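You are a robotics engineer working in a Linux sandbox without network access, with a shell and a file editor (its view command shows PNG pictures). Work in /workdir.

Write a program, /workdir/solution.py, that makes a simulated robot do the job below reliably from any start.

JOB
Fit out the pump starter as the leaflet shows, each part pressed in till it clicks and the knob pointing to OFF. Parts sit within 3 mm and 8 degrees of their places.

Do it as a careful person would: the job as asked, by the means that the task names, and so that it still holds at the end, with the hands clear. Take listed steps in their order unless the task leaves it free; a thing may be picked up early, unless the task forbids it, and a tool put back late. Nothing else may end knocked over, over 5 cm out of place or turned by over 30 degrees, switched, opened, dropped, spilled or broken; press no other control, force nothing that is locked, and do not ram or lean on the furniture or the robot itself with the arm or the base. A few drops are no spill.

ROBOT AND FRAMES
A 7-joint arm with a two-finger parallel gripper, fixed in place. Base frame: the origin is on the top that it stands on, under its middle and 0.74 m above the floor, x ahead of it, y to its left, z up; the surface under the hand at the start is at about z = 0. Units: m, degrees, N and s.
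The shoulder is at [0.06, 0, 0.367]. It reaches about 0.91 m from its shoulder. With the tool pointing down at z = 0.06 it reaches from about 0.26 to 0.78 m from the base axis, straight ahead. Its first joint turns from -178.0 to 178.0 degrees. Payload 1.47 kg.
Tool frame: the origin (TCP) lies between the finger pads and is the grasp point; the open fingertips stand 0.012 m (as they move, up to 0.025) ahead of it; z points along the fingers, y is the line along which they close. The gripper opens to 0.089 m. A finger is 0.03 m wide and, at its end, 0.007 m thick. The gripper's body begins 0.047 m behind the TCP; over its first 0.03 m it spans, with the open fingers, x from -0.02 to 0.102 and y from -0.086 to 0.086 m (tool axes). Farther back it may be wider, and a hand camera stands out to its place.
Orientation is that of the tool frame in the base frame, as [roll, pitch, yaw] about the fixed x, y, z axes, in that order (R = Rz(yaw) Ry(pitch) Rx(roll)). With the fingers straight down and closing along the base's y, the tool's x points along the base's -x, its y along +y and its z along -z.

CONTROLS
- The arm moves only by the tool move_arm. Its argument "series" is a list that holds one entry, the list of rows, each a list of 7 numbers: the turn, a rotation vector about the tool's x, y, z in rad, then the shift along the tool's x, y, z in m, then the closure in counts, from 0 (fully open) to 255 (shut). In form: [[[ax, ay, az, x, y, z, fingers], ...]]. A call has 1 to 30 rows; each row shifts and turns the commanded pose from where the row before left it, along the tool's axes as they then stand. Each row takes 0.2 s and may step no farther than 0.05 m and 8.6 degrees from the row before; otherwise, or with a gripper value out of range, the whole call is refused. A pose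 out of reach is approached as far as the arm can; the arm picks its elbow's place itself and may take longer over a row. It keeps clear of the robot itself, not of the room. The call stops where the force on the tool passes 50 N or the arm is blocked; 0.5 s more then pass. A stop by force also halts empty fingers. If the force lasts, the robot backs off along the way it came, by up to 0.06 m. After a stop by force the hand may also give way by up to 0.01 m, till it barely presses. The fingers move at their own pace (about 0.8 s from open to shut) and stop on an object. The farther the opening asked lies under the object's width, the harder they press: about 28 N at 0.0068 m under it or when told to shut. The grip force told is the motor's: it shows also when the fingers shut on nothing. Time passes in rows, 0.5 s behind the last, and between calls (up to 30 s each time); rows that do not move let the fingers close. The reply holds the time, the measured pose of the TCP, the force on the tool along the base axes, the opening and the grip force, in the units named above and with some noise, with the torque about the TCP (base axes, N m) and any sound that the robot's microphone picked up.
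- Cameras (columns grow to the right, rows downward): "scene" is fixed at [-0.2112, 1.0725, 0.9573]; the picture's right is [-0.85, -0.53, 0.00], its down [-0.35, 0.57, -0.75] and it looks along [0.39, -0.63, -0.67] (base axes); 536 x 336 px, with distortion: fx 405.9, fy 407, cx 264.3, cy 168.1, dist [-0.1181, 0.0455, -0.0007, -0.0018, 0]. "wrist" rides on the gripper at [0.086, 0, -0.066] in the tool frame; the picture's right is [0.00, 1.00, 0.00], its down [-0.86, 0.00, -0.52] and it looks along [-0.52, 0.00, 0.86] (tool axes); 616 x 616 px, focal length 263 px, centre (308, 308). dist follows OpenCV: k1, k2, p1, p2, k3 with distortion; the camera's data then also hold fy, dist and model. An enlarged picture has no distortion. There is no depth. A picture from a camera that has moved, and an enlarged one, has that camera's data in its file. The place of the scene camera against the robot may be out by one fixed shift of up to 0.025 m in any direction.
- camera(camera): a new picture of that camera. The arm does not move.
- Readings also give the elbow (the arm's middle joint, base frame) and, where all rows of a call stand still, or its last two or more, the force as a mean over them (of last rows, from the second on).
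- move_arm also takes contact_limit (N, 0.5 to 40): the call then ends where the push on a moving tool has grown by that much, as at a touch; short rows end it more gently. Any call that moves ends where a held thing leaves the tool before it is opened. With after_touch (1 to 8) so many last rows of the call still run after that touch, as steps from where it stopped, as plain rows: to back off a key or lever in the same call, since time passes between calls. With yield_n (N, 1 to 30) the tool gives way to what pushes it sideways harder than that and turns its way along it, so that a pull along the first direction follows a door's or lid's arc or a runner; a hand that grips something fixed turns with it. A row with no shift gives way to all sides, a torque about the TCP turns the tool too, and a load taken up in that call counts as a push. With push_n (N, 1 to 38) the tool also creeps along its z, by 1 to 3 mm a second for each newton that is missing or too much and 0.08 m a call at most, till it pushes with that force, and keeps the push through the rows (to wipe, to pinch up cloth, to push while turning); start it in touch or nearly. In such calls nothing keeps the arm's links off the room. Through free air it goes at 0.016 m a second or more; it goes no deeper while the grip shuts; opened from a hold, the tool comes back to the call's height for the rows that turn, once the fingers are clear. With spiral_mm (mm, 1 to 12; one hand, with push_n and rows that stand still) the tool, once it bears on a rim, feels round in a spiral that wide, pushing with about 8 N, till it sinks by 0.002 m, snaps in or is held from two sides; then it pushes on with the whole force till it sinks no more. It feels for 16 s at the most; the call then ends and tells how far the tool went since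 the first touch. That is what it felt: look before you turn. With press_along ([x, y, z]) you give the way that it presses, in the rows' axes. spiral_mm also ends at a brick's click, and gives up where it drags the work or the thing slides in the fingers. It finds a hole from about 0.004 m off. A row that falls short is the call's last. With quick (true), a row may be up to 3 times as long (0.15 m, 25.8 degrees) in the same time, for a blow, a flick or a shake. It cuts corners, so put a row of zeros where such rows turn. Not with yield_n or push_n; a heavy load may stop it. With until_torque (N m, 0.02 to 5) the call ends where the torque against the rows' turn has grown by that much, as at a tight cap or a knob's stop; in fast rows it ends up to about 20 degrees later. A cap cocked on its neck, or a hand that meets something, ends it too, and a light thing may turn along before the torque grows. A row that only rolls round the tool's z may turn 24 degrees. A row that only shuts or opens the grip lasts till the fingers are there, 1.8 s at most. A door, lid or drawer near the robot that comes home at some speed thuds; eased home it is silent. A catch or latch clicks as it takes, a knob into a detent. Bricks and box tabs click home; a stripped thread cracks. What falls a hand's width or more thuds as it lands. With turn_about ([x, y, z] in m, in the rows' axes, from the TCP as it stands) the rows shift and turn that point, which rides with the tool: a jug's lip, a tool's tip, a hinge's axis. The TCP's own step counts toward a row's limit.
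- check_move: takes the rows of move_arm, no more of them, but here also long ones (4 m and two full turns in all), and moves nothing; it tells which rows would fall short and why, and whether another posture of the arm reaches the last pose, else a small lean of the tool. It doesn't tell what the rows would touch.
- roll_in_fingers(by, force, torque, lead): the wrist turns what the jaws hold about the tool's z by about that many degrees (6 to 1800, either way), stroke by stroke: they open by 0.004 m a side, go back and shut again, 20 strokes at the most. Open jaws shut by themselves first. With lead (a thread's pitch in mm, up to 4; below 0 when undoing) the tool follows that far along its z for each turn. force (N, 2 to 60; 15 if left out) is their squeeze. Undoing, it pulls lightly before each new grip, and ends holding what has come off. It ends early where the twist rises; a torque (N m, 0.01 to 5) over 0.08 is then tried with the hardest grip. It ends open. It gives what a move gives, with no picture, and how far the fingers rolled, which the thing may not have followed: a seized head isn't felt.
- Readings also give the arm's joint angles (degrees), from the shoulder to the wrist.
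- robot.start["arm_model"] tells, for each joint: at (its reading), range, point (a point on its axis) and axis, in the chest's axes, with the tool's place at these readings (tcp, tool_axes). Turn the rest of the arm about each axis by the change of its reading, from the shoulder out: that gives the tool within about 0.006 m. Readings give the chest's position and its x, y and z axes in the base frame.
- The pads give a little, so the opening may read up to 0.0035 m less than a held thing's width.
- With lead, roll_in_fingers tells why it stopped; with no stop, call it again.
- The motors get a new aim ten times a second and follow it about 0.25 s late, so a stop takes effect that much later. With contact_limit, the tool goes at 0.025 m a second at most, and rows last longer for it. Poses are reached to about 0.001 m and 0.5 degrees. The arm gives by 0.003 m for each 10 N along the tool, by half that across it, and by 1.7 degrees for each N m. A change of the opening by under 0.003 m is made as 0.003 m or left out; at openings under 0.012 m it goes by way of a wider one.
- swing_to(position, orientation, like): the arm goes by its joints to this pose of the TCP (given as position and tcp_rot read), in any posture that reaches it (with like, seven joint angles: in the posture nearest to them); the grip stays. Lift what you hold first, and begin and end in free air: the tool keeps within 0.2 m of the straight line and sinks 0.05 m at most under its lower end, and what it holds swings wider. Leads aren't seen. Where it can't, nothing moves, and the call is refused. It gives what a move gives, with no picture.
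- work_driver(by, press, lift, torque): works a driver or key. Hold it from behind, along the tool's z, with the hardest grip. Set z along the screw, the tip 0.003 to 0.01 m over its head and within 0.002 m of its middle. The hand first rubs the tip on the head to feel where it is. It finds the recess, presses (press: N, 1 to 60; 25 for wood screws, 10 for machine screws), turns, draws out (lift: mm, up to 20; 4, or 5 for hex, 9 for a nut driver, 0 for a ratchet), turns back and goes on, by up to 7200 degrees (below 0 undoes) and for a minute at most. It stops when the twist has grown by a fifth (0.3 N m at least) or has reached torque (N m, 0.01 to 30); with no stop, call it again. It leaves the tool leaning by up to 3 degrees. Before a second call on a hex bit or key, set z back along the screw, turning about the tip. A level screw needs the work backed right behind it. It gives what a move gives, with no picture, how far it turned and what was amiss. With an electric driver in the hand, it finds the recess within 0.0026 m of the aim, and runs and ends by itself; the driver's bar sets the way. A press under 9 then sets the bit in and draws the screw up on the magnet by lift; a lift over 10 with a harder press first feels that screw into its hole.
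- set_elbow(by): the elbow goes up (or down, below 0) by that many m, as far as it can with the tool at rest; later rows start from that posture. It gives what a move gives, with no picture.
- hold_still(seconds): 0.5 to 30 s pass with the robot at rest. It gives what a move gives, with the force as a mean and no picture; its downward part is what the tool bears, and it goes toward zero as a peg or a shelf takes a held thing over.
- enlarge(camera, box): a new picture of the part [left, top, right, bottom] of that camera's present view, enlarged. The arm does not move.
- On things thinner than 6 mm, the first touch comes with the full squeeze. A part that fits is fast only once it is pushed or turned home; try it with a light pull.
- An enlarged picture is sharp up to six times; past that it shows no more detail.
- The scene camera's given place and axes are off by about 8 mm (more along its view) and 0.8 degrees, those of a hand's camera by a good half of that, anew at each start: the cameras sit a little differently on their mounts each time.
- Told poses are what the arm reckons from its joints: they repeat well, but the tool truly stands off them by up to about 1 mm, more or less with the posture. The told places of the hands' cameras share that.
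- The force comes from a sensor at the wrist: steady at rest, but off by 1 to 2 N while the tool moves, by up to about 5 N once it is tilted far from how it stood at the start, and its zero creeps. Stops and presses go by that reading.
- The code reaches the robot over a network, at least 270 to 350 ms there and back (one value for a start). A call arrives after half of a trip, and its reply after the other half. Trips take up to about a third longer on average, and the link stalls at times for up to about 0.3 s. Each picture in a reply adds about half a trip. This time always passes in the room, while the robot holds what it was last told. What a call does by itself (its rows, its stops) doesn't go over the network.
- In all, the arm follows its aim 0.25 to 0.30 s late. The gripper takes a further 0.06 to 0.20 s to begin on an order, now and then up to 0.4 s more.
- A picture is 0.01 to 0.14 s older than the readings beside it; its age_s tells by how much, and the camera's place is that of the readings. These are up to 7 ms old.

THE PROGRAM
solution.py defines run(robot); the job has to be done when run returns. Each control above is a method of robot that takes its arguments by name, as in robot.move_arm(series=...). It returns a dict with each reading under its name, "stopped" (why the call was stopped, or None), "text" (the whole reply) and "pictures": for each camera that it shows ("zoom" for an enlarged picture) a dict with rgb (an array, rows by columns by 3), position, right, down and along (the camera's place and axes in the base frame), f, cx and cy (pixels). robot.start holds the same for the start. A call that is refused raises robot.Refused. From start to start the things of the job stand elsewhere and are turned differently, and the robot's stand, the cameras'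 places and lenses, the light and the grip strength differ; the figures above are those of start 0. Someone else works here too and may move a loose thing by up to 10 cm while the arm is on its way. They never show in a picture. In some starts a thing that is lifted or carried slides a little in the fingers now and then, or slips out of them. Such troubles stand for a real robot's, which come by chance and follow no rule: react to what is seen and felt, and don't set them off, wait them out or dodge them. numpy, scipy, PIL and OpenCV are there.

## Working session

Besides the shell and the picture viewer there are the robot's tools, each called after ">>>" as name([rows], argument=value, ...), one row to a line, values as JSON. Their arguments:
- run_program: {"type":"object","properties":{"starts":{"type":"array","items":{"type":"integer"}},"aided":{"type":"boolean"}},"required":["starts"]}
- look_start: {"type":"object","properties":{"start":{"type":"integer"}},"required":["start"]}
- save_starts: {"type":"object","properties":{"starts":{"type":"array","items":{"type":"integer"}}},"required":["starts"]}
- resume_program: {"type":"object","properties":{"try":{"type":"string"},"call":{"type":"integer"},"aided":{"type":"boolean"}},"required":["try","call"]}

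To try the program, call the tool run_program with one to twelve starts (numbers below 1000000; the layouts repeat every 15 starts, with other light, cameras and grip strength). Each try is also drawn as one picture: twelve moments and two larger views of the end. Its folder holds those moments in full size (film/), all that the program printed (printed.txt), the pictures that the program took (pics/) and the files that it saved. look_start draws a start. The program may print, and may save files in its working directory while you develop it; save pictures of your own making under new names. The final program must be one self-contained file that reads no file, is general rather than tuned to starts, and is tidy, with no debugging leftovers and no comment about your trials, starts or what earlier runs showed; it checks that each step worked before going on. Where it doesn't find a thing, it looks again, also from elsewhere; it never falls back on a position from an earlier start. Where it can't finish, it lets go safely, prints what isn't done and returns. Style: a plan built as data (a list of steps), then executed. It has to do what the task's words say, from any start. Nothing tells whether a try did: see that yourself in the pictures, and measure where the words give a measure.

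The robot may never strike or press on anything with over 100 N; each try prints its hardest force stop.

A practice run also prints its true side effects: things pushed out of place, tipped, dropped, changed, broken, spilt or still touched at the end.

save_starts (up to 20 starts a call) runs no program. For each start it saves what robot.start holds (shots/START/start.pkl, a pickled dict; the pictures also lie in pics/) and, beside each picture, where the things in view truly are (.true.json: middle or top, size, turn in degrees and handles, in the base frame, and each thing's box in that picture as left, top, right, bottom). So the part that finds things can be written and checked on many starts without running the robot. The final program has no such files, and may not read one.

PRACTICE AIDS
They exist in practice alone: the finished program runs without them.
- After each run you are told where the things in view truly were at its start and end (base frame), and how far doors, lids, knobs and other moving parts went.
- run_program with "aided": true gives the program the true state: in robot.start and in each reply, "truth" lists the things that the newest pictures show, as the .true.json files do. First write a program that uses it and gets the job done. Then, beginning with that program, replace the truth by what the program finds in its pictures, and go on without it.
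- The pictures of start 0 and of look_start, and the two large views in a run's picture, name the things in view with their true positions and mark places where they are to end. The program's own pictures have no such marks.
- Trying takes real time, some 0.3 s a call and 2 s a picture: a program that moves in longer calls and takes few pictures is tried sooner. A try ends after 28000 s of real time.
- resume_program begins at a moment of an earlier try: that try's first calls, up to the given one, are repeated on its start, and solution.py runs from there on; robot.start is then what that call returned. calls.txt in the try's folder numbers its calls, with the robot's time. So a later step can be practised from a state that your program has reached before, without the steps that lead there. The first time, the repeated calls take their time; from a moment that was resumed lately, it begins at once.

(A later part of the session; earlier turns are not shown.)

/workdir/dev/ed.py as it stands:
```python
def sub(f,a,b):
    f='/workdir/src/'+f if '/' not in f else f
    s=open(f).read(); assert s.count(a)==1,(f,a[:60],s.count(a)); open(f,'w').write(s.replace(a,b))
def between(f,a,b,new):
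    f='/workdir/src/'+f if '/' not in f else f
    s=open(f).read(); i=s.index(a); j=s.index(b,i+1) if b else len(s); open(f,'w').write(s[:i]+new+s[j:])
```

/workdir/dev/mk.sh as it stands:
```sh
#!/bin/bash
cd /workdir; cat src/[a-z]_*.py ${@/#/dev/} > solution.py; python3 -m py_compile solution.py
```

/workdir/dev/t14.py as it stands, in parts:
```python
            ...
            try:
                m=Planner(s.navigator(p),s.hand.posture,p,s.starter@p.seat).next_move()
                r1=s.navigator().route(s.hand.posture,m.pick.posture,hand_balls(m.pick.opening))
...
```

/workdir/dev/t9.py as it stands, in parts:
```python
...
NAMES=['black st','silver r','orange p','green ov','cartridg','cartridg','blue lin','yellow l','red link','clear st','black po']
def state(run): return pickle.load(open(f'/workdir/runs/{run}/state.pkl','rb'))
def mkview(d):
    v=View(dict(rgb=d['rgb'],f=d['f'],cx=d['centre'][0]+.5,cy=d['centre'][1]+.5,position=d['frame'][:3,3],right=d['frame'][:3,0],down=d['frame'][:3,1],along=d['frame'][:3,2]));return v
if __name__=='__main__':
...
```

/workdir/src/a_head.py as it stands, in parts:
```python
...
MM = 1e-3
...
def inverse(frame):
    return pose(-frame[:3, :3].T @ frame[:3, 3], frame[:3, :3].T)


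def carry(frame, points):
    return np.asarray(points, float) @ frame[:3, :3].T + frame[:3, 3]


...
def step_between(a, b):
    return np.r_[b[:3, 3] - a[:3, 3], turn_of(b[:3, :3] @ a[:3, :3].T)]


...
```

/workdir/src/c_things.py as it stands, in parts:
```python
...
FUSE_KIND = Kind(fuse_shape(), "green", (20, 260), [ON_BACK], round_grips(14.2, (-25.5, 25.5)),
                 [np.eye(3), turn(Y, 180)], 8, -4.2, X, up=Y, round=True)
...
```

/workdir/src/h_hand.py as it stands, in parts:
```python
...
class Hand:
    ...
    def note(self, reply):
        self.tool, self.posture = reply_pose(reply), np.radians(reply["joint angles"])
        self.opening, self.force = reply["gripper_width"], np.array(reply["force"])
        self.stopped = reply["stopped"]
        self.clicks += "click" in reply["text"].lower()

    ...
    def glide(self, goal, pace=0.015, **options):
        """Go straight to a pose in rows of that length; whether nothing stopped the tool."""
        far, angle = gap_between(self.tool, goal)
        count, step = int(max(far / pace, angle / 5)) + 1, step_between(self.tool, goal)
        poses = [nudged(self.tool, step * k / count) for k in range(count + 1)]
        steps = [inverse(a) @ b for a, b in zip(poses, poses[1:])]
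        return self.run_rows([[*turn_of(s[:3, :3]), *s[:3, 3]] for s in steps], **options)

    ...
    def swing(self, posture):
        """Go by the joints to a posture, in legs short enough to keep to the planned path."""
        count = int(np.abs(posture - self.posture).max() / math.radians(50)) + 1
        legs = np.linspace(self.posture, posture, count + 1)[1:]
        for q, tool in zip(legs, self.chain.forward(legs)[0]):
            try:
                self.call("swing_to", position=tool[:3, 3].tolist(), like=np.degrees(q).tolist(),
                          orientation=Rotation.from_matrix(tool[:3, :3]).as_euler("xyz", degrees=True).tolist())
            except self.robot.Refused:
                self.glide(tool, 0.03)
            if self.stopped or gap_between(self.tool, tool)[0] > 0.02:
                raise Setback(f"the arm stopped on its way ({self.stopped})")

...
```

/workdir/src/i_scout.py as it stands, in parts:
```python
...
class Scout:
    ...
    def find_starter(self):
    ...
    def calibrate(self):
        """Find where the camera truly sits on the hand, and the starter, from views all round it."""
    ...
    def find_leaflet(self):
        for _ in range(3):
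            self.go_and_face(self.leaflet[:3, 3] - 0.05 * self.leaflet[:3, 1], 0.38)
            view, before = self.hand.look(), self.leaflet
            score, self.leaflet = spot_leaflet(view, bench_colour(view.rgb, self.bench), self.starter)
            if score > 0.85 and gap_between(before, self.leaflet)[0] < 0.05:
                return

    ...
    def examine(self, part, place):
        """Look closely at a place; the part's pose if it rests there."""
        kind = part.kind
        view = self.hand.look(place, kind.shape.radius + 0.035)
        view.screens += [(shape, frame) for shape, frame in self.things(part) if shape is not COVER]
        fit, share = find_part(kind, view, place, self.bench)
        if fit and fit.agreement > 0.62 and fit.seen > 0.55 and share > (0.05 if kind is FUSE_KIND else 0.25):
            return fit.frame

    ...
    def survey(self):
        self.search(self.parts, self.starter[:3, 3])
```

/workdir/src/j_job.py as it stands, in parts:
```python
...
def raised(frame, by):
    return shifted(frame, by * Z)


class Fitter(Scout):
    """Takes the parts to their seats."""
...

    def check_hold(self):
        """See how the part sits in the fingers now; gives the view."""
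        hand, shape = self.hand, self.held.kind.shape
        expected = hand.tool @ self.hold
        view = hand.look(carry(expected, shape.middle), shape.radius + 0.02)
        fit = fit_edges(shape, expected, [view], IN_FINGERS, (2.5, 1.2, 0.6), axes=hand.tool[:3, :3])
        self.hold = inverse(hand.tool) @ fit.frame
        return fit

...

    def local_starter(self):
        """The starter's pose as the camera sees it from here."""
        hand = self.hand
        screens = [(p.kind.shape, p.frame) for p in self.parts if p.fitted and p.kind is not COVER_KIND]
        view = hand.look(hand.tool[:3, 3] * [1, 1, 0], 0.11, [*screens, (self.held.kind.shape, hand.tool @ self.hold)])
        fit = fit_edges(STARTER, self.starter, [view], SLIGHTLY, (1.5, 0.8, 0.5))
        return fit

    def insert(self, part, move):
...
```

```bash
cd /workdir/dev && python3 - <<'E'
from ed import *
sub('i_scout.py','''        if fit and fit.agreement > 0.62 and fit.seen > 0.55 and share > (0.05 if kind is FUSE_KIND else 0.25):
''','''        if fit and fit.agreement > 0.55 and fit.seen > 0.7 and share > (0 if kind is FUSE_KIND else 0.15):
''')
E
cat > trace.py <<'E'
import pickle, time, json as _json
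from PIL import Image as _Image
TR=open('trace.txt','w')
def log(*a): print(*a,file=TR,flush=True)
def mmdeg(step): return '['+' '.join('%.2f'%v for v in np.r_[step[:3]*1e3,np.degrees(step[3:])])+']'
np.set_printoptions(precision=2,suppress=True,linewidth=200)
class Spy:
    def __init__(self,robot): self.r,self.start,self.Refused,self.n=robot,robot.start,robot.Refused,0
    def __getattr__(self,name):
        def call(**k):
            try: out=getattr(self.r,name)(**k)
            except self.Refused as e: log('   REFUSED',name,e); raise
            self.n+=1;Spy.last=out;Spy.calls=self.n
            if 'position' in out:
                known=('time','position','tcp_rot','force:','ft_torque','gripper_width','finger_force','joint angles','elbow','chest')
                extra=[l for l in out['text'].split('\n') if l.strip() and not l.startswith(known)]
                if extra: log('   #%d t%.0f'%(self.n,out['time']),name,' / '.join(extra)[:260],'F',out['force'])
                if name=='swing_to' and np.abs(np.subtract(out['joint angles'],k['like'])).max()>12: log('   #%d POSTURE'%self.n,np.round(k['like']),out['joint angles'])
            return out
        return call
def wrap(cls,name,after=None,before=None):
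    old=getattr(cls,name)
    def new(self,*a,**k):
        if before: before(self,*a,**k)
        out=old(self,*a,**k)
        if after: after(self,out,*a,**k)
        return out
    setattr(cls,name,new)
FITS=[]
_fe=fit_edges
def fit_edges(shape,frame,views,*a,**k):
    fit=_fe(shape,frame,views,*a,**k);fit_edges.last=(shape,frame,views[0],fit);return fit
def keep(tag):
    shape,frame,v,fit=fit_edges.last
    FITS.append(dict(tag=tag,call=Spy.calls,jpg=cv2.imencode('.png',v.rgb)[1],f=v.f,centre=v.centre,frame=v.frame,expected=frame,fit=fit.frame,agreement=fit.agreement,part=Spy.part,tool=Spy.job.hand.tool,opening=Spy.job.hand.opening))
    return fit,frame
def lean(T): return '%.0f'%math.degrees(math.asin(np.clip(T[2,0],-1,1)))
def spy_on(job):
    Spy.job=job;Spy.part=None
    def start_fit(s,p): Spy.part=s.parts.index(p);log('==',p.name,'call',Spy.calls)
    wrap(Fitter,'fit',before=start_fit)
    wrap(Planner,'next_move',lambda s,m:log(f' move #{Spy.calls} {"SEAT" if m.to_seat else "bench"} {lean(m.pick.tool)}>{lean(m.place.tool)} w{m.width*1e3:.0f} c{m.cost:.1f} hold {m.hold[:3,3]*1e3} from {m.source[:2,3]} to {m.target[:2,3]}'))
    def confirmed(s,o,*a,**k):
        fit,e=keep('confirm');log(f'  confirm #{Spy.calls} a{fit.agreement:.2f} s{fit.seen:.2f}',mmdeg(step_between(e,fit.frame)))
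    wrap(Fitter,'confirm',confirmed)
    def held(s,o,*a,**k):
        fit,e=keep('hold');b=inverse(s.hand.tool);log(f'  hold #{Spy.calls} a{fit.agreement:.2f} s{fit.seen:.2f} w{s.hand.opening*1e3:.1f}',mmdeg(step_between(b@e,b@fit.frame)),'y%.2f'%(carry(s.hold,s.held.kind.shape.middle)[1]*1e3))
    wrap(Fitter,'check_hold',held)
    def local(s,o,*a,**k):
        fit,e=keep('starter');log(f'  starter #{Spy.calls} a{fit.agreement:.2f} s{fit.seen:.2f}',mmdeg(step_between(e,fit.frame)))
    wrap(Fitter,'local_starter',local)
def dump(s):
    pickle.dump(dict(starter=s.starter, leaflet=s.leaflet, mount=s.hand.mount, bench=s.bench, frames=[p.frame for p in s.parts], bare=s.chart.bare, taken=s.chart.taken, posture=s.hand.posture, log=[]), open('state.pkl','wb'))
E
cat > e6.py <<'E'
def push_home(self,part,home):
    h=self.hand
    def show(tag): log('    ',tag,'off',mmdeg(step_between(home,h.tool)),'F',h.force,'T',Spy.last['ft_torque'],'w%.1f'%(h.opening*1e3))
    show('above')
    h.glide(raised(home,-0.003),0.6*MM,contact_limit=5);show('touch')
    for k in range(16):
        c=h.clicks
        if h.force[2]>38 or not h.glide(raised(h.tool,-0.001),0.6*MM): show('end');break
        show('step')
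    self.check_hold()
    h.glide(raised(h.tool,h.force[2]*0.3e-3),0.002);show('eased')
Fitter.push_home=push_home
def run(robot):
    s=Fitter(Spy(robot));spy_on(s)
    try:
        s.find_starter(); s.calibrate(); s.find_leaflet(); s.survey(); dump(s)
        for p in s.parts: s.fit(p)
    finally:
        pickle.dump(FITS,open('fits.pkl','wb'))
E
./mk.sh trace.py e6.py
```

```text
(no output)
```

>>> run_program(starts=[1])

```text
start 1: the program ran to its end; ended at 895 s after 604 calls; force stops 0; side effects: none; picture: runs/010_start1/film.png
truly, at the start (base frame, m): black start capacitor middle [0.644, -0.294, 0.018], turned -42.0 degrees; silver run capacitor middle [0.56, -0.233, 0.014], turned 1.0 degrees; orange plug-in relay middle [0.617, -0.033, 0.011], turned -76.0 degrees; green overload trip middle [0.707, -0.462, 0.013], turned -69.0 degrees; cartridge fuse middle [0.599, -0.14, 0.007], turned 47.0 degrees; cartridge fuse middle [0.763, -0.236, 0.007], turned 88.0 degrees; red link plug middle [0.463, -0.151, 0.007], turned -24.0 degrees; yellow link plug middle [0.643, -0.216, 0.007], turned -38.0 degrees; blue link plug middle [0.582, -0.39, 0.007], turned 131.0 degrees; clear starter cover middle [0.126, -0.333, 0.04], turned 160.0 degrees; black pointer knob middle [0.309, -0.166, 0.008], turned 66.0 degrees
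truly, at the end (base frame, m): black start capacitor middle [0.504, -0.306, 0.041], turned 9.0 degrees; silver run capacitor middle [0.56, -0.233, 0.014], turned 1.0 degrees; orange plug-in relay middle [0.395, -0.306, 0.038], turned 0.0 degrees; green overload trip middle [0.707, -0.462, 0.013], turned -69.0 degrees; cartridge fuse middle [0.514, -0.237, 0.03], turned 0.0 degrees; cartridge fuse middle [0.478, -0.241, 0.03], turned 0.0 degrees; red link plug middle [0.437, -0.239, 0.026], turned 0.0 degrees; yellow link plug middle [0.403, -0.239, 0.026], turned 0.0 degrees; blue link plug middle [0.369, -0.239, 0.032], turned -1.0 degrees; clear starter cover middle [0.42, -0.27, 0.054], turned 180.0 degrees; black pointer knob middle [0.309, -0.166, 0.008], turned 66.0 degrees; pump starter leaflet middle [0.42, -0.559, 0.133], turned 180.0 degrees
run capacitor: there is no way to take it
run capacitor: there is no way to take it
run capacitor: there is no way to take it
run capacitor: there is no way to take it
run capacitor: there is no way to take it
run capacitor: there is no way to take it
run capacitor: there is no way to take it
run capacitor: there is no way to take it
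run capacitor: there is no way to take it
run capacitor: there is no way to take it
overload trip: there is no way to take it
overload trip: there is no way to take it
overload trip: there is no way to take it
overload trip: there is no way to take it
overload trip: there is no way to take it
overload trip: there is no way to take it
overload trip: there is no way to take it
overload trip: there is no way to take it
overload trip: there is no way to take it
overload trip: there is no way to take it
second fuse: it is not where it was
knob: there is no way to take it
knob: there is no way to take it
knob: there is no way to take it
knob: there is no way to take it
knob: there is no way to take it
knob: there is no way to take it
knob: there is no way to take it
knob: there is no way to take it
knob: there is no way to take it
knob: there is no way to take it
```

```bash
cd /workdir/runs/010_start1 && wc trace.txt && awk '/== run cap/{exit} {print}' trace.txt | cut -c1-230
```

```text
  635 11292 62670 trace.txt
== start capacitor call 55
 move #55 bench -25>65 w36 c2.0 hold [-25.38   0.    26.33] from [ 0.66 -0.28] to [ 0.52 -0.07]
   #56 t74 move_arm mean force: [0.15, -0.13, 0.32] / joints allow a turn about the tool's z of: [90.0, -360.0] F [0.1, -0.2, 0.4]
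  confirm #59 a0.96 s1.00 [-0.64 -0.23 0.15 0.16 -0.12 0.37]
   #60 t80 move_arm joints allow a turn about the tool's z of: [110.0, -290.0] F [-0.3, -0.2, -0.1]
   #61 t83 move_arm joints allow a turn about the tool's z of: [110.0, -290.0] F [-0.5, -0.2, -0.2]
   #62 t84 move_arm joints allow a turn about the tool's z of: [110.0, -290.0] F [-0.4, 0.0, -0.2]
   #63 t85 move_arm joints allow a turn about the tool's z of: [110.0, -290.0] F [-0.3, -0.1, -0.2]
   #64 t86 move_arm joints allow a turn about the tool's z of: [110.0, -290.0] F [-0.5, -0.2, -0.1]
  confirm #65 a0.88 s0.98 [0.65 0.60 0.06 -0.19 0.16 0.02]
   #66 t89 move_arm mean force: [-0.35, -0.16, -0.04] / joints allow a turn about the tool's z of: [110.0, -290.0] F [-0.3, 0.1, 0.1]
  hold #67 a0.89 s0.95 w36.0 [1.21 -0.63 -0.77 -0.06 0.55 -0.18] y-0.76
   #68 t91 move_arm joints allow a turn about the tool's z of: [110.0, -290.0] F [-0.5, -0.2, -1.1]
  hold #73 a0.96 s0.97 w36.0 [-0.60 0.30 1.20 0.12 -0.30 0.27] y-0.32
   #74 t102 move_arm joints allow a turn about the tool's z of: [70.0, -340.0] F [1.3, 0.8, -0.3]
   #75 t104 move_arm joints allow a turn about the tool's z of: [70.0, -340.0] F [1.1, 0.5, -0.3]
   #76 t108 move_arm joints allow a turn about the tool's z of: [70.0, -340.0] / stopped in row 13: the force on the tool changed by as much as was asked; the commanded pose now lies on the row's line, as far along as the tool got
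   #77 t109 move_arm mean force: [1.33, 0.8, 0.34] / joints allow a turn about the tool's z of: [70.0, -340.0] F [1.3, 0.9, 0.3]
   #78 t111 move_arm joints allow a turn about the tool's z of: [80.0, -340.0] F [1.2, 0.8, 0.5]
 move #78 SEAT 0>-0 w36 c0.2 hold [ 0.  0. 50.] from [ 0.52 -0.07] to [ 0.5  -0.31]
   #79 t112 move_arm mean force: [1.4, 0.83, 0.3] / joints allow a turn about the tool's z of: [80.0, -340.0] F [1.4, 0.7, 0.4]
  confirm #84 a0.95 s1.00 [0.26 -0.05 0.06 -0.03 -0.01 3.41]
   #85 t120 move_arm joints allow a turn about the tool's z of: [90.0, -340.0] F [-0.1, -0.1, 0.0]
   #86 t123 move_arm joints allow a turn about the tool's z of: [100.0, -340.0] F [0.1, -0.1, 0.2]
   #87 t124 move_arm joints allow a turn about the tool's z of: [100.0, -340.0] F [-0.1, 0.0, 0.2]
   #88 t125 move_arm joints allow a turn about the tool's z of: [100.0, -340.0] F [0.0, -0.2, 0.1]
   #89 t126 move_arm joints allow a turn about the tool's z of: [100.0, -340.0] F [-0.1, 0.1, 0.2]
  confirm #90 a1.00 s1.00 [0.14 0.02 -0.01 0.06 -0.00 1.16]
   #91 t128 move_arm mean force: [-0.19, 0.01, 0.27] / joints allow a turn about the tool's z of: [100.0, -340.0] F [-0.3, 0.1, 0.4]
  hold #92 a0.98 s0.79 w35.6 [0.00 -0.86 -0.23 -0.30 0.39 0.00] y-0.91
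   #93 t131 move_arm joints allow a turn about the tool's z of: [90.0, -340.0] F [0.1, 0.2, -0.4]
  hold #96 a0.97 s0.78 w35.6 [-1.49 -0.03 -0.10 0.06 0.11 0.01] y-0.91
   #97 t136 move_arm joints allow a turn about the tool's z of: [70.0, -360.0] F [0.1, 0.1, -0.5]
   #98 t137 move_arm joints allow a turn about the tool's z of: [70.0, -360.0] F [0.0, -0.1, -0.5]
   #99 t138 move_arm joints allow a turn about the tool's z of: [70.0, -360.0] F [0.0, -0.1, -0.8]
   #100 t139 move_arm joints allow a turn about the tool's z of: [70.0, -360.0] F [-0.1, 0.0, -0.6]
  hold #101 a0.90 s0.76 w35.6 [0.62 -0.81 0.34 -0.37 -0.20 -0.01] y-1.90
  starter #102 a0.93 s0.46 [-0.29 -0.01 0.36 0.01 -0.05 -0.04]
   #103 t142 move_arm joints allow a turn about the tool's z of: [70.0, -360.0] F [-0.2, -0.2, -0.7]
   #104 t143 move_arm joints allow a turn about the tool's z of: [70.0, -360.0] F [0.3, -0.2, -1.0]
   #105 t144 move_arm joints allow a turn about the tool's z of: [70.0, -360.0] F [-0.1, 0.3, -0.7]
     above off [-0.75 -0.17 19.75 0.21 -0.08 0.24] F [-0.1  0.3 -0.7] T [-0.02, 0.0, 0.0] w35.6
   #106 t149 move_arm joints allow a turn about the tool's z of: [70.0, -360.0] / stopped in row 20: the force on the tool changed by as much as was asked; the commanded pose now lies on the row's line, as far along as the tool go
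     touch off [0.05 -0.17 10.95 0.21 -0.08 0.24] F [ 0.1 -0.1  0.2] T [0.03, 0.0, 0.0] w35.6
   #107 t150 move_arm joints allow a turn about the tool's z of: [70.0, -360.0] F [-0.9, 0.5, 2.6]
     step off [0.15 -0.17 11.05 0.21 -0.08 -0.26] F [-0.9  0.5  2.6] T [0.04, 0.01, 0.04] w35.6
   #108 t151 move_arm joints allow a turn about the tool's z of: [70.0, -360.0] F [-1.6, 0.9, 4.3]
     step off [0.15 -0.17 10.85 0.21 -0.08 -0.26] F [-1.6  0.9  4.3] T [0.07, 0.03, 0.03] w35.6
   #109 t153 move_arm joints allow a turn about the tool's z of: [70.0, -360.0] F [-1.2, 1.0, 3.4]
     step off [-0.05 -0.07 9.15 0.21 -0.08 -0.26] F [-1.2  1.   3.4] T [0.04, 0.06, 0.01] w35.6
   #110 t154 move_arm joints allow a turn about the tool's z of: [70.0, -360.0] F [-1.0, 0.8, 3.4]
     step off [-0.05 -0.27 8.55 0.21 -0.08 -0.26] F [-1.   0.8  3.4] T [0.05, 0.05, 0.01] w35.6
   #111 t155 move_arm joints allow a turn about the tool's z of: [70.0, -360.0] F [-1.2, 0.7, 3.6]
     step off [-0.05 -0.27 7.65 0.21 -0.08 -0.26] F [-1.2  0.7  3.6] T [0.06, 0.03, 0.01] w35.6
   #112 t156 move_arm joints allow a turn about the tool's z of: [70.0, -360.0] F [-1.1, 0.6, 3.5]
     step off [0.25 0.03 6.95 0.21 -0.08 -0.26] F [-1.1  0.6  3.5] T [0.06, 0.04, 0.02] w35.6
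   #113 t158 move_arm joints allow a turn about the tool's z of: [70.0, -360.0] F [-1.6, 1.0, 4.7]
     step off [-0.15 -0.37 6.15 0.21 -0.08 -0.26] F [-1.6  1.   4.7] T [0.08, 0.06, 0.02] w35.6
   #114 t159 move_arm joints allow a turn about the tool's z of: [70.0, -360.0] F [-1.9, 1.3, 5.6]
     step off [0.15 -0.17 5.95 0.21 0.02 -0.26] F [-1.9  1.3  5.6] T [0.08, 0.08, 0.01] w35.6
   #115 t160 move_arm joints allow a turn about the tool's z of: [70.0, -360.0] F [-2.2, 1.5, 6.7]
     step off [0.15 -0.27 5.85 0.21 0.02 -0.26] F [-2.2  1.5  6.7] T [0.11, 0.11, 0.0] w35.6
   #116 t162 move_arm joints allow a turn about the tool's z of: [70.0, -360.0] F [-2.9, 1.8, 8.0]
     step off [-0.05 -0.27 5.05 0.31 0.01 -0.26] F [-2.9  1.8  8. ] T [0.13, 0.11, 0.01] w35.6
   #117 t163 move_arm joints allow a turn about the tool's z of: [70.0, -360.0] F [-3.7, 2.6, 9.9]
     step off [-0.05 -0.27 4.55 0.31 0.01 -0.26] F [-3.7  2.6  9.9] T [0.14, 0.16, 0.02] w35.6
   #118 t164 move_arm joints allow a turn about the tool's z of: [70.0, -360.0] F [-4.1, 2.9, 10.9]
     step off [-0.05 -0.27 4.55 0.31 0.01 -0.26] F [-4.1  2.9 10.9] T [0.16, 0.2, 0.02] w35.6
   #119 t166 move_arm joints allow a turn about the tool's z of: [70.0, -360.0] F [-4.8, 3.4, 12.3]
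     step off [0.25 -0.27 3.95 0.31 0.01 -0.26] F [-4.8  3.4 12.3] T [0.15, 0.18, 0.01] w35.6
   #120 t167 move_arm joints allow a turn about the tool's z of: [70.0, -360.0] F [-5.7, 4.1, 14.4]
     step off [0.35 -0.37 3.45 0.31 0.11 -0.26] F [-5.7  4.1 14.4] T [0.17, 0.21, 0.02] w35.6
   #121 t168 move_arm joints allow a turn about the tool's z of: [70.0, -360.0] F [-6.0, 4.3, 15.5]
     step off [0.35 -0.37 3.45 0.41 0.11 -0.26] F [-6.   4.3 15.5] T [0.2, 0.25, 0.02] w35.6
   #122 t169 move_arm joints allow a turn about the tool's z of: [70.0, -360.0] / heard: snap F [-4.4, 3.3, 11.7]
     step off [0.25 -0.37 0.75 0.31 0.11 -0.26] F [-4.4  3.3 11.7] T [0.14, 0.2, 0.01] w35.6
  hold #123 a0.68 s0.77 w35.6 [0.05 0.19 -0.23 0.16 -0.25 0.01] y-1.63
   #124 t171 move_arm joints allow a turn about the tool's z of: [70.0, -360.0] F [-1.3, 1.1, 4.9]
     eased off [0.25 -0.37 0.65 0.31 0.01 -0.26] F [-1.3  1.1  4.9] T [0.1, 0.12, 0.02] w35.6
   #125 t173 move_arm mean force: [0.26, -0.06, 0.25] / joints allow a turn about the tool's z of: [70.0, -360.0] F [0.1, -0.1, 0.0]
   #126 t175 move_arm joints allow a turn about the tool's z of: [70.0, -360.0] F [0.4, 0.0, 0.1]
```

View /workdir/runs/010_start1/film.png

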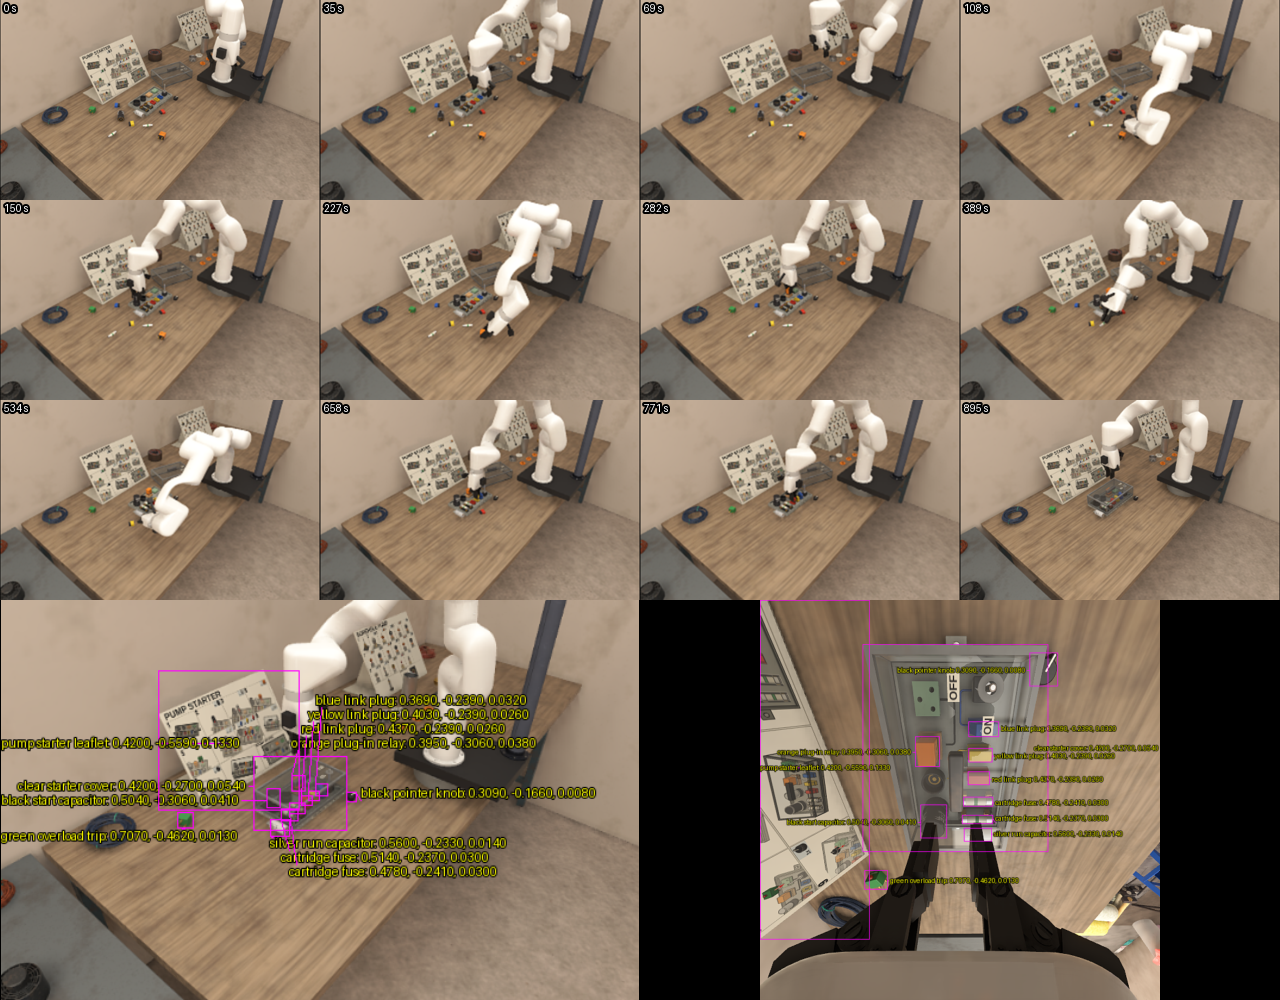

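```bash
cd /workdir && python3 - <<'E'
import sys;sys.path.insert(0,'dev')
from ed import *
sub('dev/trace.py',"'elbow','chest')","'elbow','chest','mean force','joints allow')")
sub('dev/trace.py',"' / '.join(extra)[:260]","' / '.join(extra).replace('the force on the tool changed by as much as was asked','FORCE').replace(\"; the commanded pose now lies on the row's line, as far along as the tool got\",'')[:260]")
E
cd runs/010_start1; python3 - <<'E'
import re
out=[]
for l in open('trace.txt'):
    if l.startswith('=='): out.append('\n'+l.strip()+'\n')
    elif 'heard' in l: out.append('<'+l.split('heard:')[1].split(' F ')[0]+'>')
    elif ' off [' in l:
        a=re.findall(r'\[([^\]]*)\]',l);o=a[0].split();f=a[1].split();t=l.split()[0]
        out.append(f"({o[2]},{float(f[2]):.0f})" if t=='step' else f" {t}[{o[0]},{o[1]},{o[2]}]F{f[0]},{f[1]},{f[2]} ")
    elif re.match(r'\s+(move|hold|starter|confirm)',l): out.append('\n'+l.rstrip()[:75])
    elif 'POSTURE' in l or 'REFUSED' in l: out.append('\n'+l.rstrip())
s=''.join(out);print(s[s.index('== run cap'):])
E
```

```text
== run capacitor call 126

== relay call 126

 move #126 bench 55>-35 w29 c1.6 hold [ 7.92  0.   41.66] from [ 0.64 -0.03
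  confirm #133 a1.00 s0.94 [-1.10 -0.40 -0.27 0.11 -0.16 -0.04]
  confirm #139 a1.00 s0.84 [-0.17 -0.21 0.36 -0.02 0.17 -0.19]
  hold #141 a0.83 s0.67 w29.5 [-1.33 1.27 1.24 0.31 -1.18 0.10] y1.34
  hold #147 a0.95 s0.69 w29.5 [0.59 -1.75 1.07 -0.97 0.95 0.32] y-0.79
 move #152 SEAT 0>0 w22 c0.3 hold [ 0.   0.  44.5] from [ 0.61 -0.03] to [ 
  confirm #157 a0.99 s1.00 [-0.86 0.90 -0.65 0.15 -0.08 -0.37]
  confirm #163 a1.00 s1.00 [0.23 0.09 0.07 -0.02 -0.16 -0.28]
  hold #165 a1.00 s0.71 w22.0 [0.06 0.73 -0.16 0.66 0.09 -0.05] y0.94
  hold #168 a1.00 s0.72 w22.0 [0.79 0.62 0.52 0.31 -0.09 -0.00] y1.68
  hold #173 a1.00 s0.71 w22.0 [0.06 -0.37 -1.29 -0.41 -0.09 -0.17] y1.16
  starter #174 a0.94 s0.46 [-0.00 0.42 -0.31 0.03 0.01 0.07] above[-0.06,-0.58,12.09]F0.1,0.,-0.1  touch[-0.66,-0.08,9.79]F-0.3,-0.4,0.2 (9.49,3)(9.39,4)(8.59,5)(8.19,7)(8.09,7)(7.39,9)(7.39,10)(6.19,11)(5.99,13)(5.79,14)(5.39,17)(5.39,17)(5.09,19)(4.79,22)(4.59,24)(4.29,26)
  hold #195 a0.87 s0.72 w22.0 [0.16 -0.04 0.71 0.01 -0.10 -0.13] y1.12 eased[-0.46,-0.58,4.29]F-3.3,2.9,6.5 
== overload trip call 198

== first fuse call 198

 move #198 SEAT -0>0 w14 c0.7 hold [ 0.  0. 21.] from [ 0.6  -0.14] to [ 0.
  confirm #204 a0.81 s1.00 [-0.35 -0.95 -0.78 0.26 0.26 0.10]
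  confirm #207 a0.92 s1.00 [0.93 -0.49 -0.28 -0.24 -0.27 0.06]
  hold #209 a0.79 s0.70 w14.0 [-0.52 -1.00 0.68 0.01 -1.17 -0.19] y-1.00
  hold #212 a0.82 s0.50 w14.0 [-0.67 0.46 0.61 -0.01 -0.57 0.08] y-0.54
  hold #217 a0.87 s0.49 w14.0 [-0.61 0.30 -0.50 -0.00 -0.16 0.01] y-0.24
  starter #218 a0.91 s0.33 [-0.40 -0.27 -0.19 0.01 -0.02 -0.04] above[-0.87,0.36,9.09]F0.2,0.2,-0.2  touch[0.23,-0.04,8.19]F0.6,0.2,0.1 (8.29,1)(8.19,4)(8.19,6)(8.19,9)(8.19,11)(8.19,13)(8.09,15)(8.09,18)(8.09,20)(8.09,22)(7.99,24)(7.99,26)(7.99,29)(7.99,31)(7.89,33)(7.89,35)
  hold #239 a0.85 s0.49 w14.0 [0.19 -0.02 0.32 -0.00 0.09 0.00] y-0.26 eased[0.33,-0.34,8.19]F-2.1,1.6,11.3 
== second fuse call 242

 move #242 SEAT 12>12 w14 c0.7 hold [-1.  0. 24.] from [ 0.76 -0.24] to [ 0
  confirm #247 a0.00 s1.00 [0.00 0.00 0.00 0.00 0.00 0.00]
 move #250 bench 45>45 w14 c2.6 hold [ 0.   0.  33.5] from [ 0.85 -0.24] to
  confirm #254 a0.63 s0.89 [-0.54 0.21 -0.47 -0.01 -0.02 0.04]
  confirm #260 a0.76 s0.91 [-0.09 0.03 -0.34 -0.02 -0.05 -0.08]
  hold #262 a0.67 s0.65 w14.4 [0.10 -0.12 -0.02 0.06 -0.43 -0.06] y-0.12
  hold #266 a0.62 s0.66 w14.4 [-0.35 -0.11 1.79 0.08 -0.21 -0.08] y-0.23
 move #271 SEAT 0>-0 w14 c0.6 hold [ 0.  0. 21.] from [ 0.64 -0.13] to [ 0.
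  confirm #276 a0.85 s1.00 [-0.73 0.70 -0.85 -0.01 -0.47 0.98]
  confirm #282 a0.91 s1.00 [-0.49 -0.00 -0.19 0.02 0.20 -0.03]
  hold #284 a0.64 s0.69 w14.0 [-1.17 1.13 1.25 -0.01 -1.16 -0.03] y1.13
  hold #289 a0.80 s0.51 w14.0 [1.69 -1.03 -0.04 0.01 -0.38 -0.37] y0.11
  hold #294 a0.97 s0.51 w14.0 [1.04 -0.18 -0.54 0.00 0.71 0.14] y-0.08
  starter #295 a0.93 s0.38 [0.07 -0.29 0.13 0.02 -0.01 -0.01] above[-0.50,0.37,9.75]F0.,0.2,-0.4  touch[-0.60,0.37,9.35]F-0.5,0.5,0.6 (9.35,2)(9.35,5)(9.35,7)(9.25,9)(9.25,13)(9.25,15)(9.25,17)(9.05,20)(9.05,22)(9.05,24)(9.05,27)(8.95,29)(8.95,31)(8.95,34)(8.95,36)(8.95,38)
  hold #316 a0.97 s0.51 w14.0 [-0.21 0.10 -0.04 0.00 0.01 0.18] y0.02 eased[-0.70,0.57,9.15]F-4.6,4.8,10.5 
== blue link plug call 319

 move #319 bench 0>0 w28 c1.1 hold [ 0.  14.  20.5] from [ 0.57 -0.38] to [
  confirm #324 a1.00 s1.00 [-0.39 -0.06 -0.02 0.05 -0.12 -0.13]
  confirm #330 a1.00 s1.00 [0.14 -0.21 0.24 0.25 0.00 0.12]
  hold #332 a0.99 s0.78 w28.1 [-0.71 -1.21 0.81 -0.02 -1.73 0.18] y-1.21
  hold #335 a1.00 s0.79 w28.1 [-0.45 0.30 1.03 -0.01 -0.95 0.14] y-0.91
 move #340 bench -30>60 w30 c1.4 hold [-12.45   0.    35.5 ] from [ 0.58 -0
  confirm #344 a1.00 s1.00 [-1.39 -1.24 -0.17 0.02 -0.35 -0.57]
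  confirm #350 a1.00 s1.00 [0.07 -0.19 0.13 -0.05 0.24 0.12]
  hold #352 a0.62 s0.60 w29.9 [0.88 -0.03 0.61 0.00 3.05 0.01] y-0.10
  hold #358 a1.00 s0.62 w29.9 [-0.43 -0.20 0.03 -0.05 -2.35 0.01] y-0.31
 move #363 SEAT 0>-0 w30 c1.2 hold [ 0.  0. 39.] from [ 0.6  -0.15] to [ 0.
  confirm #369 a1.00 s1.00 [0.01 0.52 -0.41 0.05 -0.02 -0.26]
  confirm #375 a1.00 s1.00 [-0.43 0.00 0.20 0.30 -0.21 -0.09]
  hold #377 a1.00 s0.63 w29.9 [0.17 -0.26 -0.49 -0.21 -1.20 0.12] y-0.38
  hold #381 a0.88 s0.62 w29.9 [0.41 0.14 -0.47 0.02 6.79 0.02] y-0.23
  hold #386 a0.57 s0.79 w29.9 [-1.12 -0.47 0.56 -0.25 -3.51 -0.00] y-0.77
  starter #387 a0.90 s0.50 [0.17 -0.18 0.09 0.01 -0.03 0.00] above[-0.45,0.30,11.55]F0.,0.3,-0.3  touch[-0.05,-0.40,9.85]F-0.3,0.4,0.5 (9.85,2)(9.85,5)(9.85,8)(9.85,10)(9.85,13)(9.75,15)(9.75,18)(9.45,20)(9.35,22)(9.25,25)(9.25,25)(9.15,28)(8.95,30)(9.15,33)(8.65,34)(7.95,35)
  hold #408 a0.42 s0.79 w29.9 [0.30 -0.04 -1.11 -0.03 1.46 -0.06] y-0.81 eased[1.05,-0.60,7.75]F-2.3,1.9,9.3 
== yellow link plug call 411

 move #411 bench 55>-35 w30 c2.2 hold [ 0.9   0.   39.56] from [ 0.65 -0.23
  confirm #418 a1.00 s0.85 [-0.62 0.25 0.10 0.04 0.02 0.05]
  confirm #422 a1.00 s0.86 [-0.03 -0.28 -0.01 0.02 0.07 0.01]
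  hold #424 a0.89 s0.73 w29.9 [0.02 1.00 -0.02 0.21 -0.51 0.01] y1.06
  hold #430 a0.72 s0.66 w29.9 [-1.56 -0.04 1.36 -0.04 3.38 0.03] y1.01
 move #435 SEAT 0>-0 w14 c0.6 hold [ 0.   0.  39.5] from [ 0.63 -0.18] to [
  confirm #438 a1.00 s1.00 [-1.23 1.34 -0.01 0.14 0.22 -0.23]
  confirm #444 a0.94 s1.00 [0.06 -0.47 0.30 -0.07 0.04 0.43]
  hold #446 a1.00 s0.67 w14.0 [-1.40 1.14 1.14 0.88 -0.57 0.11] y1.35
  hold #451 a0.63 s0.40 w14.0 [2.52 -0.23 -0.70 -0.09 -0.67 -0.07] y1.10
  hold #456 a0.82 s0.44 w14.0 [0.24 -0.23 -0.15 -0.08 0.88 -0.03] y0.85
  starter #457 a0.93 s0.45 [0.21 -0.02 0.08 0.02 -0.00 -0.02] above[-0.49,-0.38,11.52]F-0.2,0.1,-0.7  touch[-0.59,0.02,1.02]F-0.6,0.6,-0.4 (0.82,3)(0.82,5)(0.82,7)(0.72,10)(0.72,12)(0.62,15)(0.52,18)< snap>(-0.08,18)(-0.18,21)(-0.18,24)(-0.18,26)(-0.28,29)(-0.28,32)(-0.28,31)(-0.38,34)(-0.38,36)
  hold #478 a0.59 s0.40 w14.0 [0.07 -0.20 -0.30 -0.05 -0.70 -0.05] y0.64 eased[-0.99,0.22,-0.48]F-4.9,4.,10.9 
== red link plug call 481

 move #481 bench 50>-40 w30 c3.2 hold [ 3.21  0.   39.55] from [ 0.48 -0.16
  confirm #487 a1.00 s0.98 [-0.73 -0.23 -0.07 -0.01 -0.07 -0.15]
  confirm #493 a1.00 s0.99 [0.23 -0.08 -0.22 -0.11 -0.17 -0.11]
  hold #495 a0.82 s0.83 w29.9 [-0.00 1.15 0.72 0.49 2.60 -0.29] y1.17
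  hold #503 a0.76 s0.74 w29.9 [-0.38 0.00 -0.38 0.02 -1.75 -0.01] y1.18
 move #508 SEAT 0>-0 w14 c0.4 hold [ 0.   0.  39.5] from [ 0.47 -0.13] to [
  confirm #512 a0.99 s1.00 [-1.62 -0.95 -0.22 0.33 0.21 -0.13]
  confirm #518 a1.00 s1.00 [-0.37 0.14 -0.06 0.05 -0.11 -0.29]
  hold #520 a0.99 s0.67 w14.0 [-0.91 1.18 0.69 0.76 -0.95 0.13] y1.31
  hold #524 a0.91 s0.40 w14.0 [2.07 -0.58 -0.20 -0.09 -0.82 -0.22] y0.71
  hold #529 a1.00 s0.39 w14.0 [0.68 -0.39 -0.73 -0.10 1.44 -0.12] y0.29
  starter #530 a0.93 s0.37 [0.27 0.01 0.22 0.01 -0.03 0.04] above[-0.17,-0.06,12.01]F-0.1,0.3,-0.5  touch[-0.07,0.24,1.21]F-0.4,0.2,0.4 (1.11,2)(1.11,5)(1.11,6)(1.01,9)(1.01,11)(1.01,14)(0.91,16)(0.91,19)(0.91,21)(0.91,24)(0.81,26)(0.81,28)< snap>(-0.39,30)(-0.39,32)(-0.39,34)(-0.49,37)
  hold #551 a0.68 s0.39 w14.0 [-0.11 0.01 -0.48 -0.03 -0.09 0.01] y0.29 eased[-0.37,-0.16,-0.49]F-4.,2.3,9.8 
== cover call 554

 move #554 SEAT -0>-0 w15 c0.3 hold [ 3.   0.  91.5] from [ 0.13 -0.33] to 
   #558 POSTURE [-78.  -1.  -0. 155.   0.  26. 122.] [-61.8, -1.4, -16.9, 155.1, -0.6, 26.3, 122.4]
  confirm #559 a0.97 s0.76 [-0.50 -0.14 0.15 0.09 0.04 0.03]
  confirm #565 a0.92 s0.59 [0.28 0.05 -0.25 -0.03 -0.12 0.02]
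  hold #567 a0.52 s0.60 w15.8 [-0.29 -0.57 1.57 -0.77 -0.12 -0.14] y-1.01
  hold #571 a0.91 s0.60 w15.8 [1.01 -0.95 -1.46 0.36 0.21 -0.01] y-1.71
  hold #576 a0.94 s0.60 w15.8 [-0.02 -0.32 -0.50 0.25 0.03 0.02] y-1.85
  starter #577 a0.00 s0.00 [0.00 0.00 0.00 0.00 0.00 0.00] above[-0.25,-0.66,77.31]F-0.2,0.3,-3.5  touch[-0.35,0.04,7.21]F-0.4,0.3,-2. (7.21,-1)(7.21,2)(7.11,4)(7.11,6)(7.11,8)(7.21,11)(7.11,13)(7.11,16)(7.11,18)(7.11,20)(7.01,22)(6.91,24)(6.71,25)(6.71,26)< snap>(5.81,30)(5.71,32)
  hold #601 a0.93 s0.60 w15.8 [0.11 -0.05 -0.16 0.12 0.03 0.01] y-1.82 eased[-0.25,-0.26,5.61]F-1.9,1.6,10.1 
== knob call 604
```

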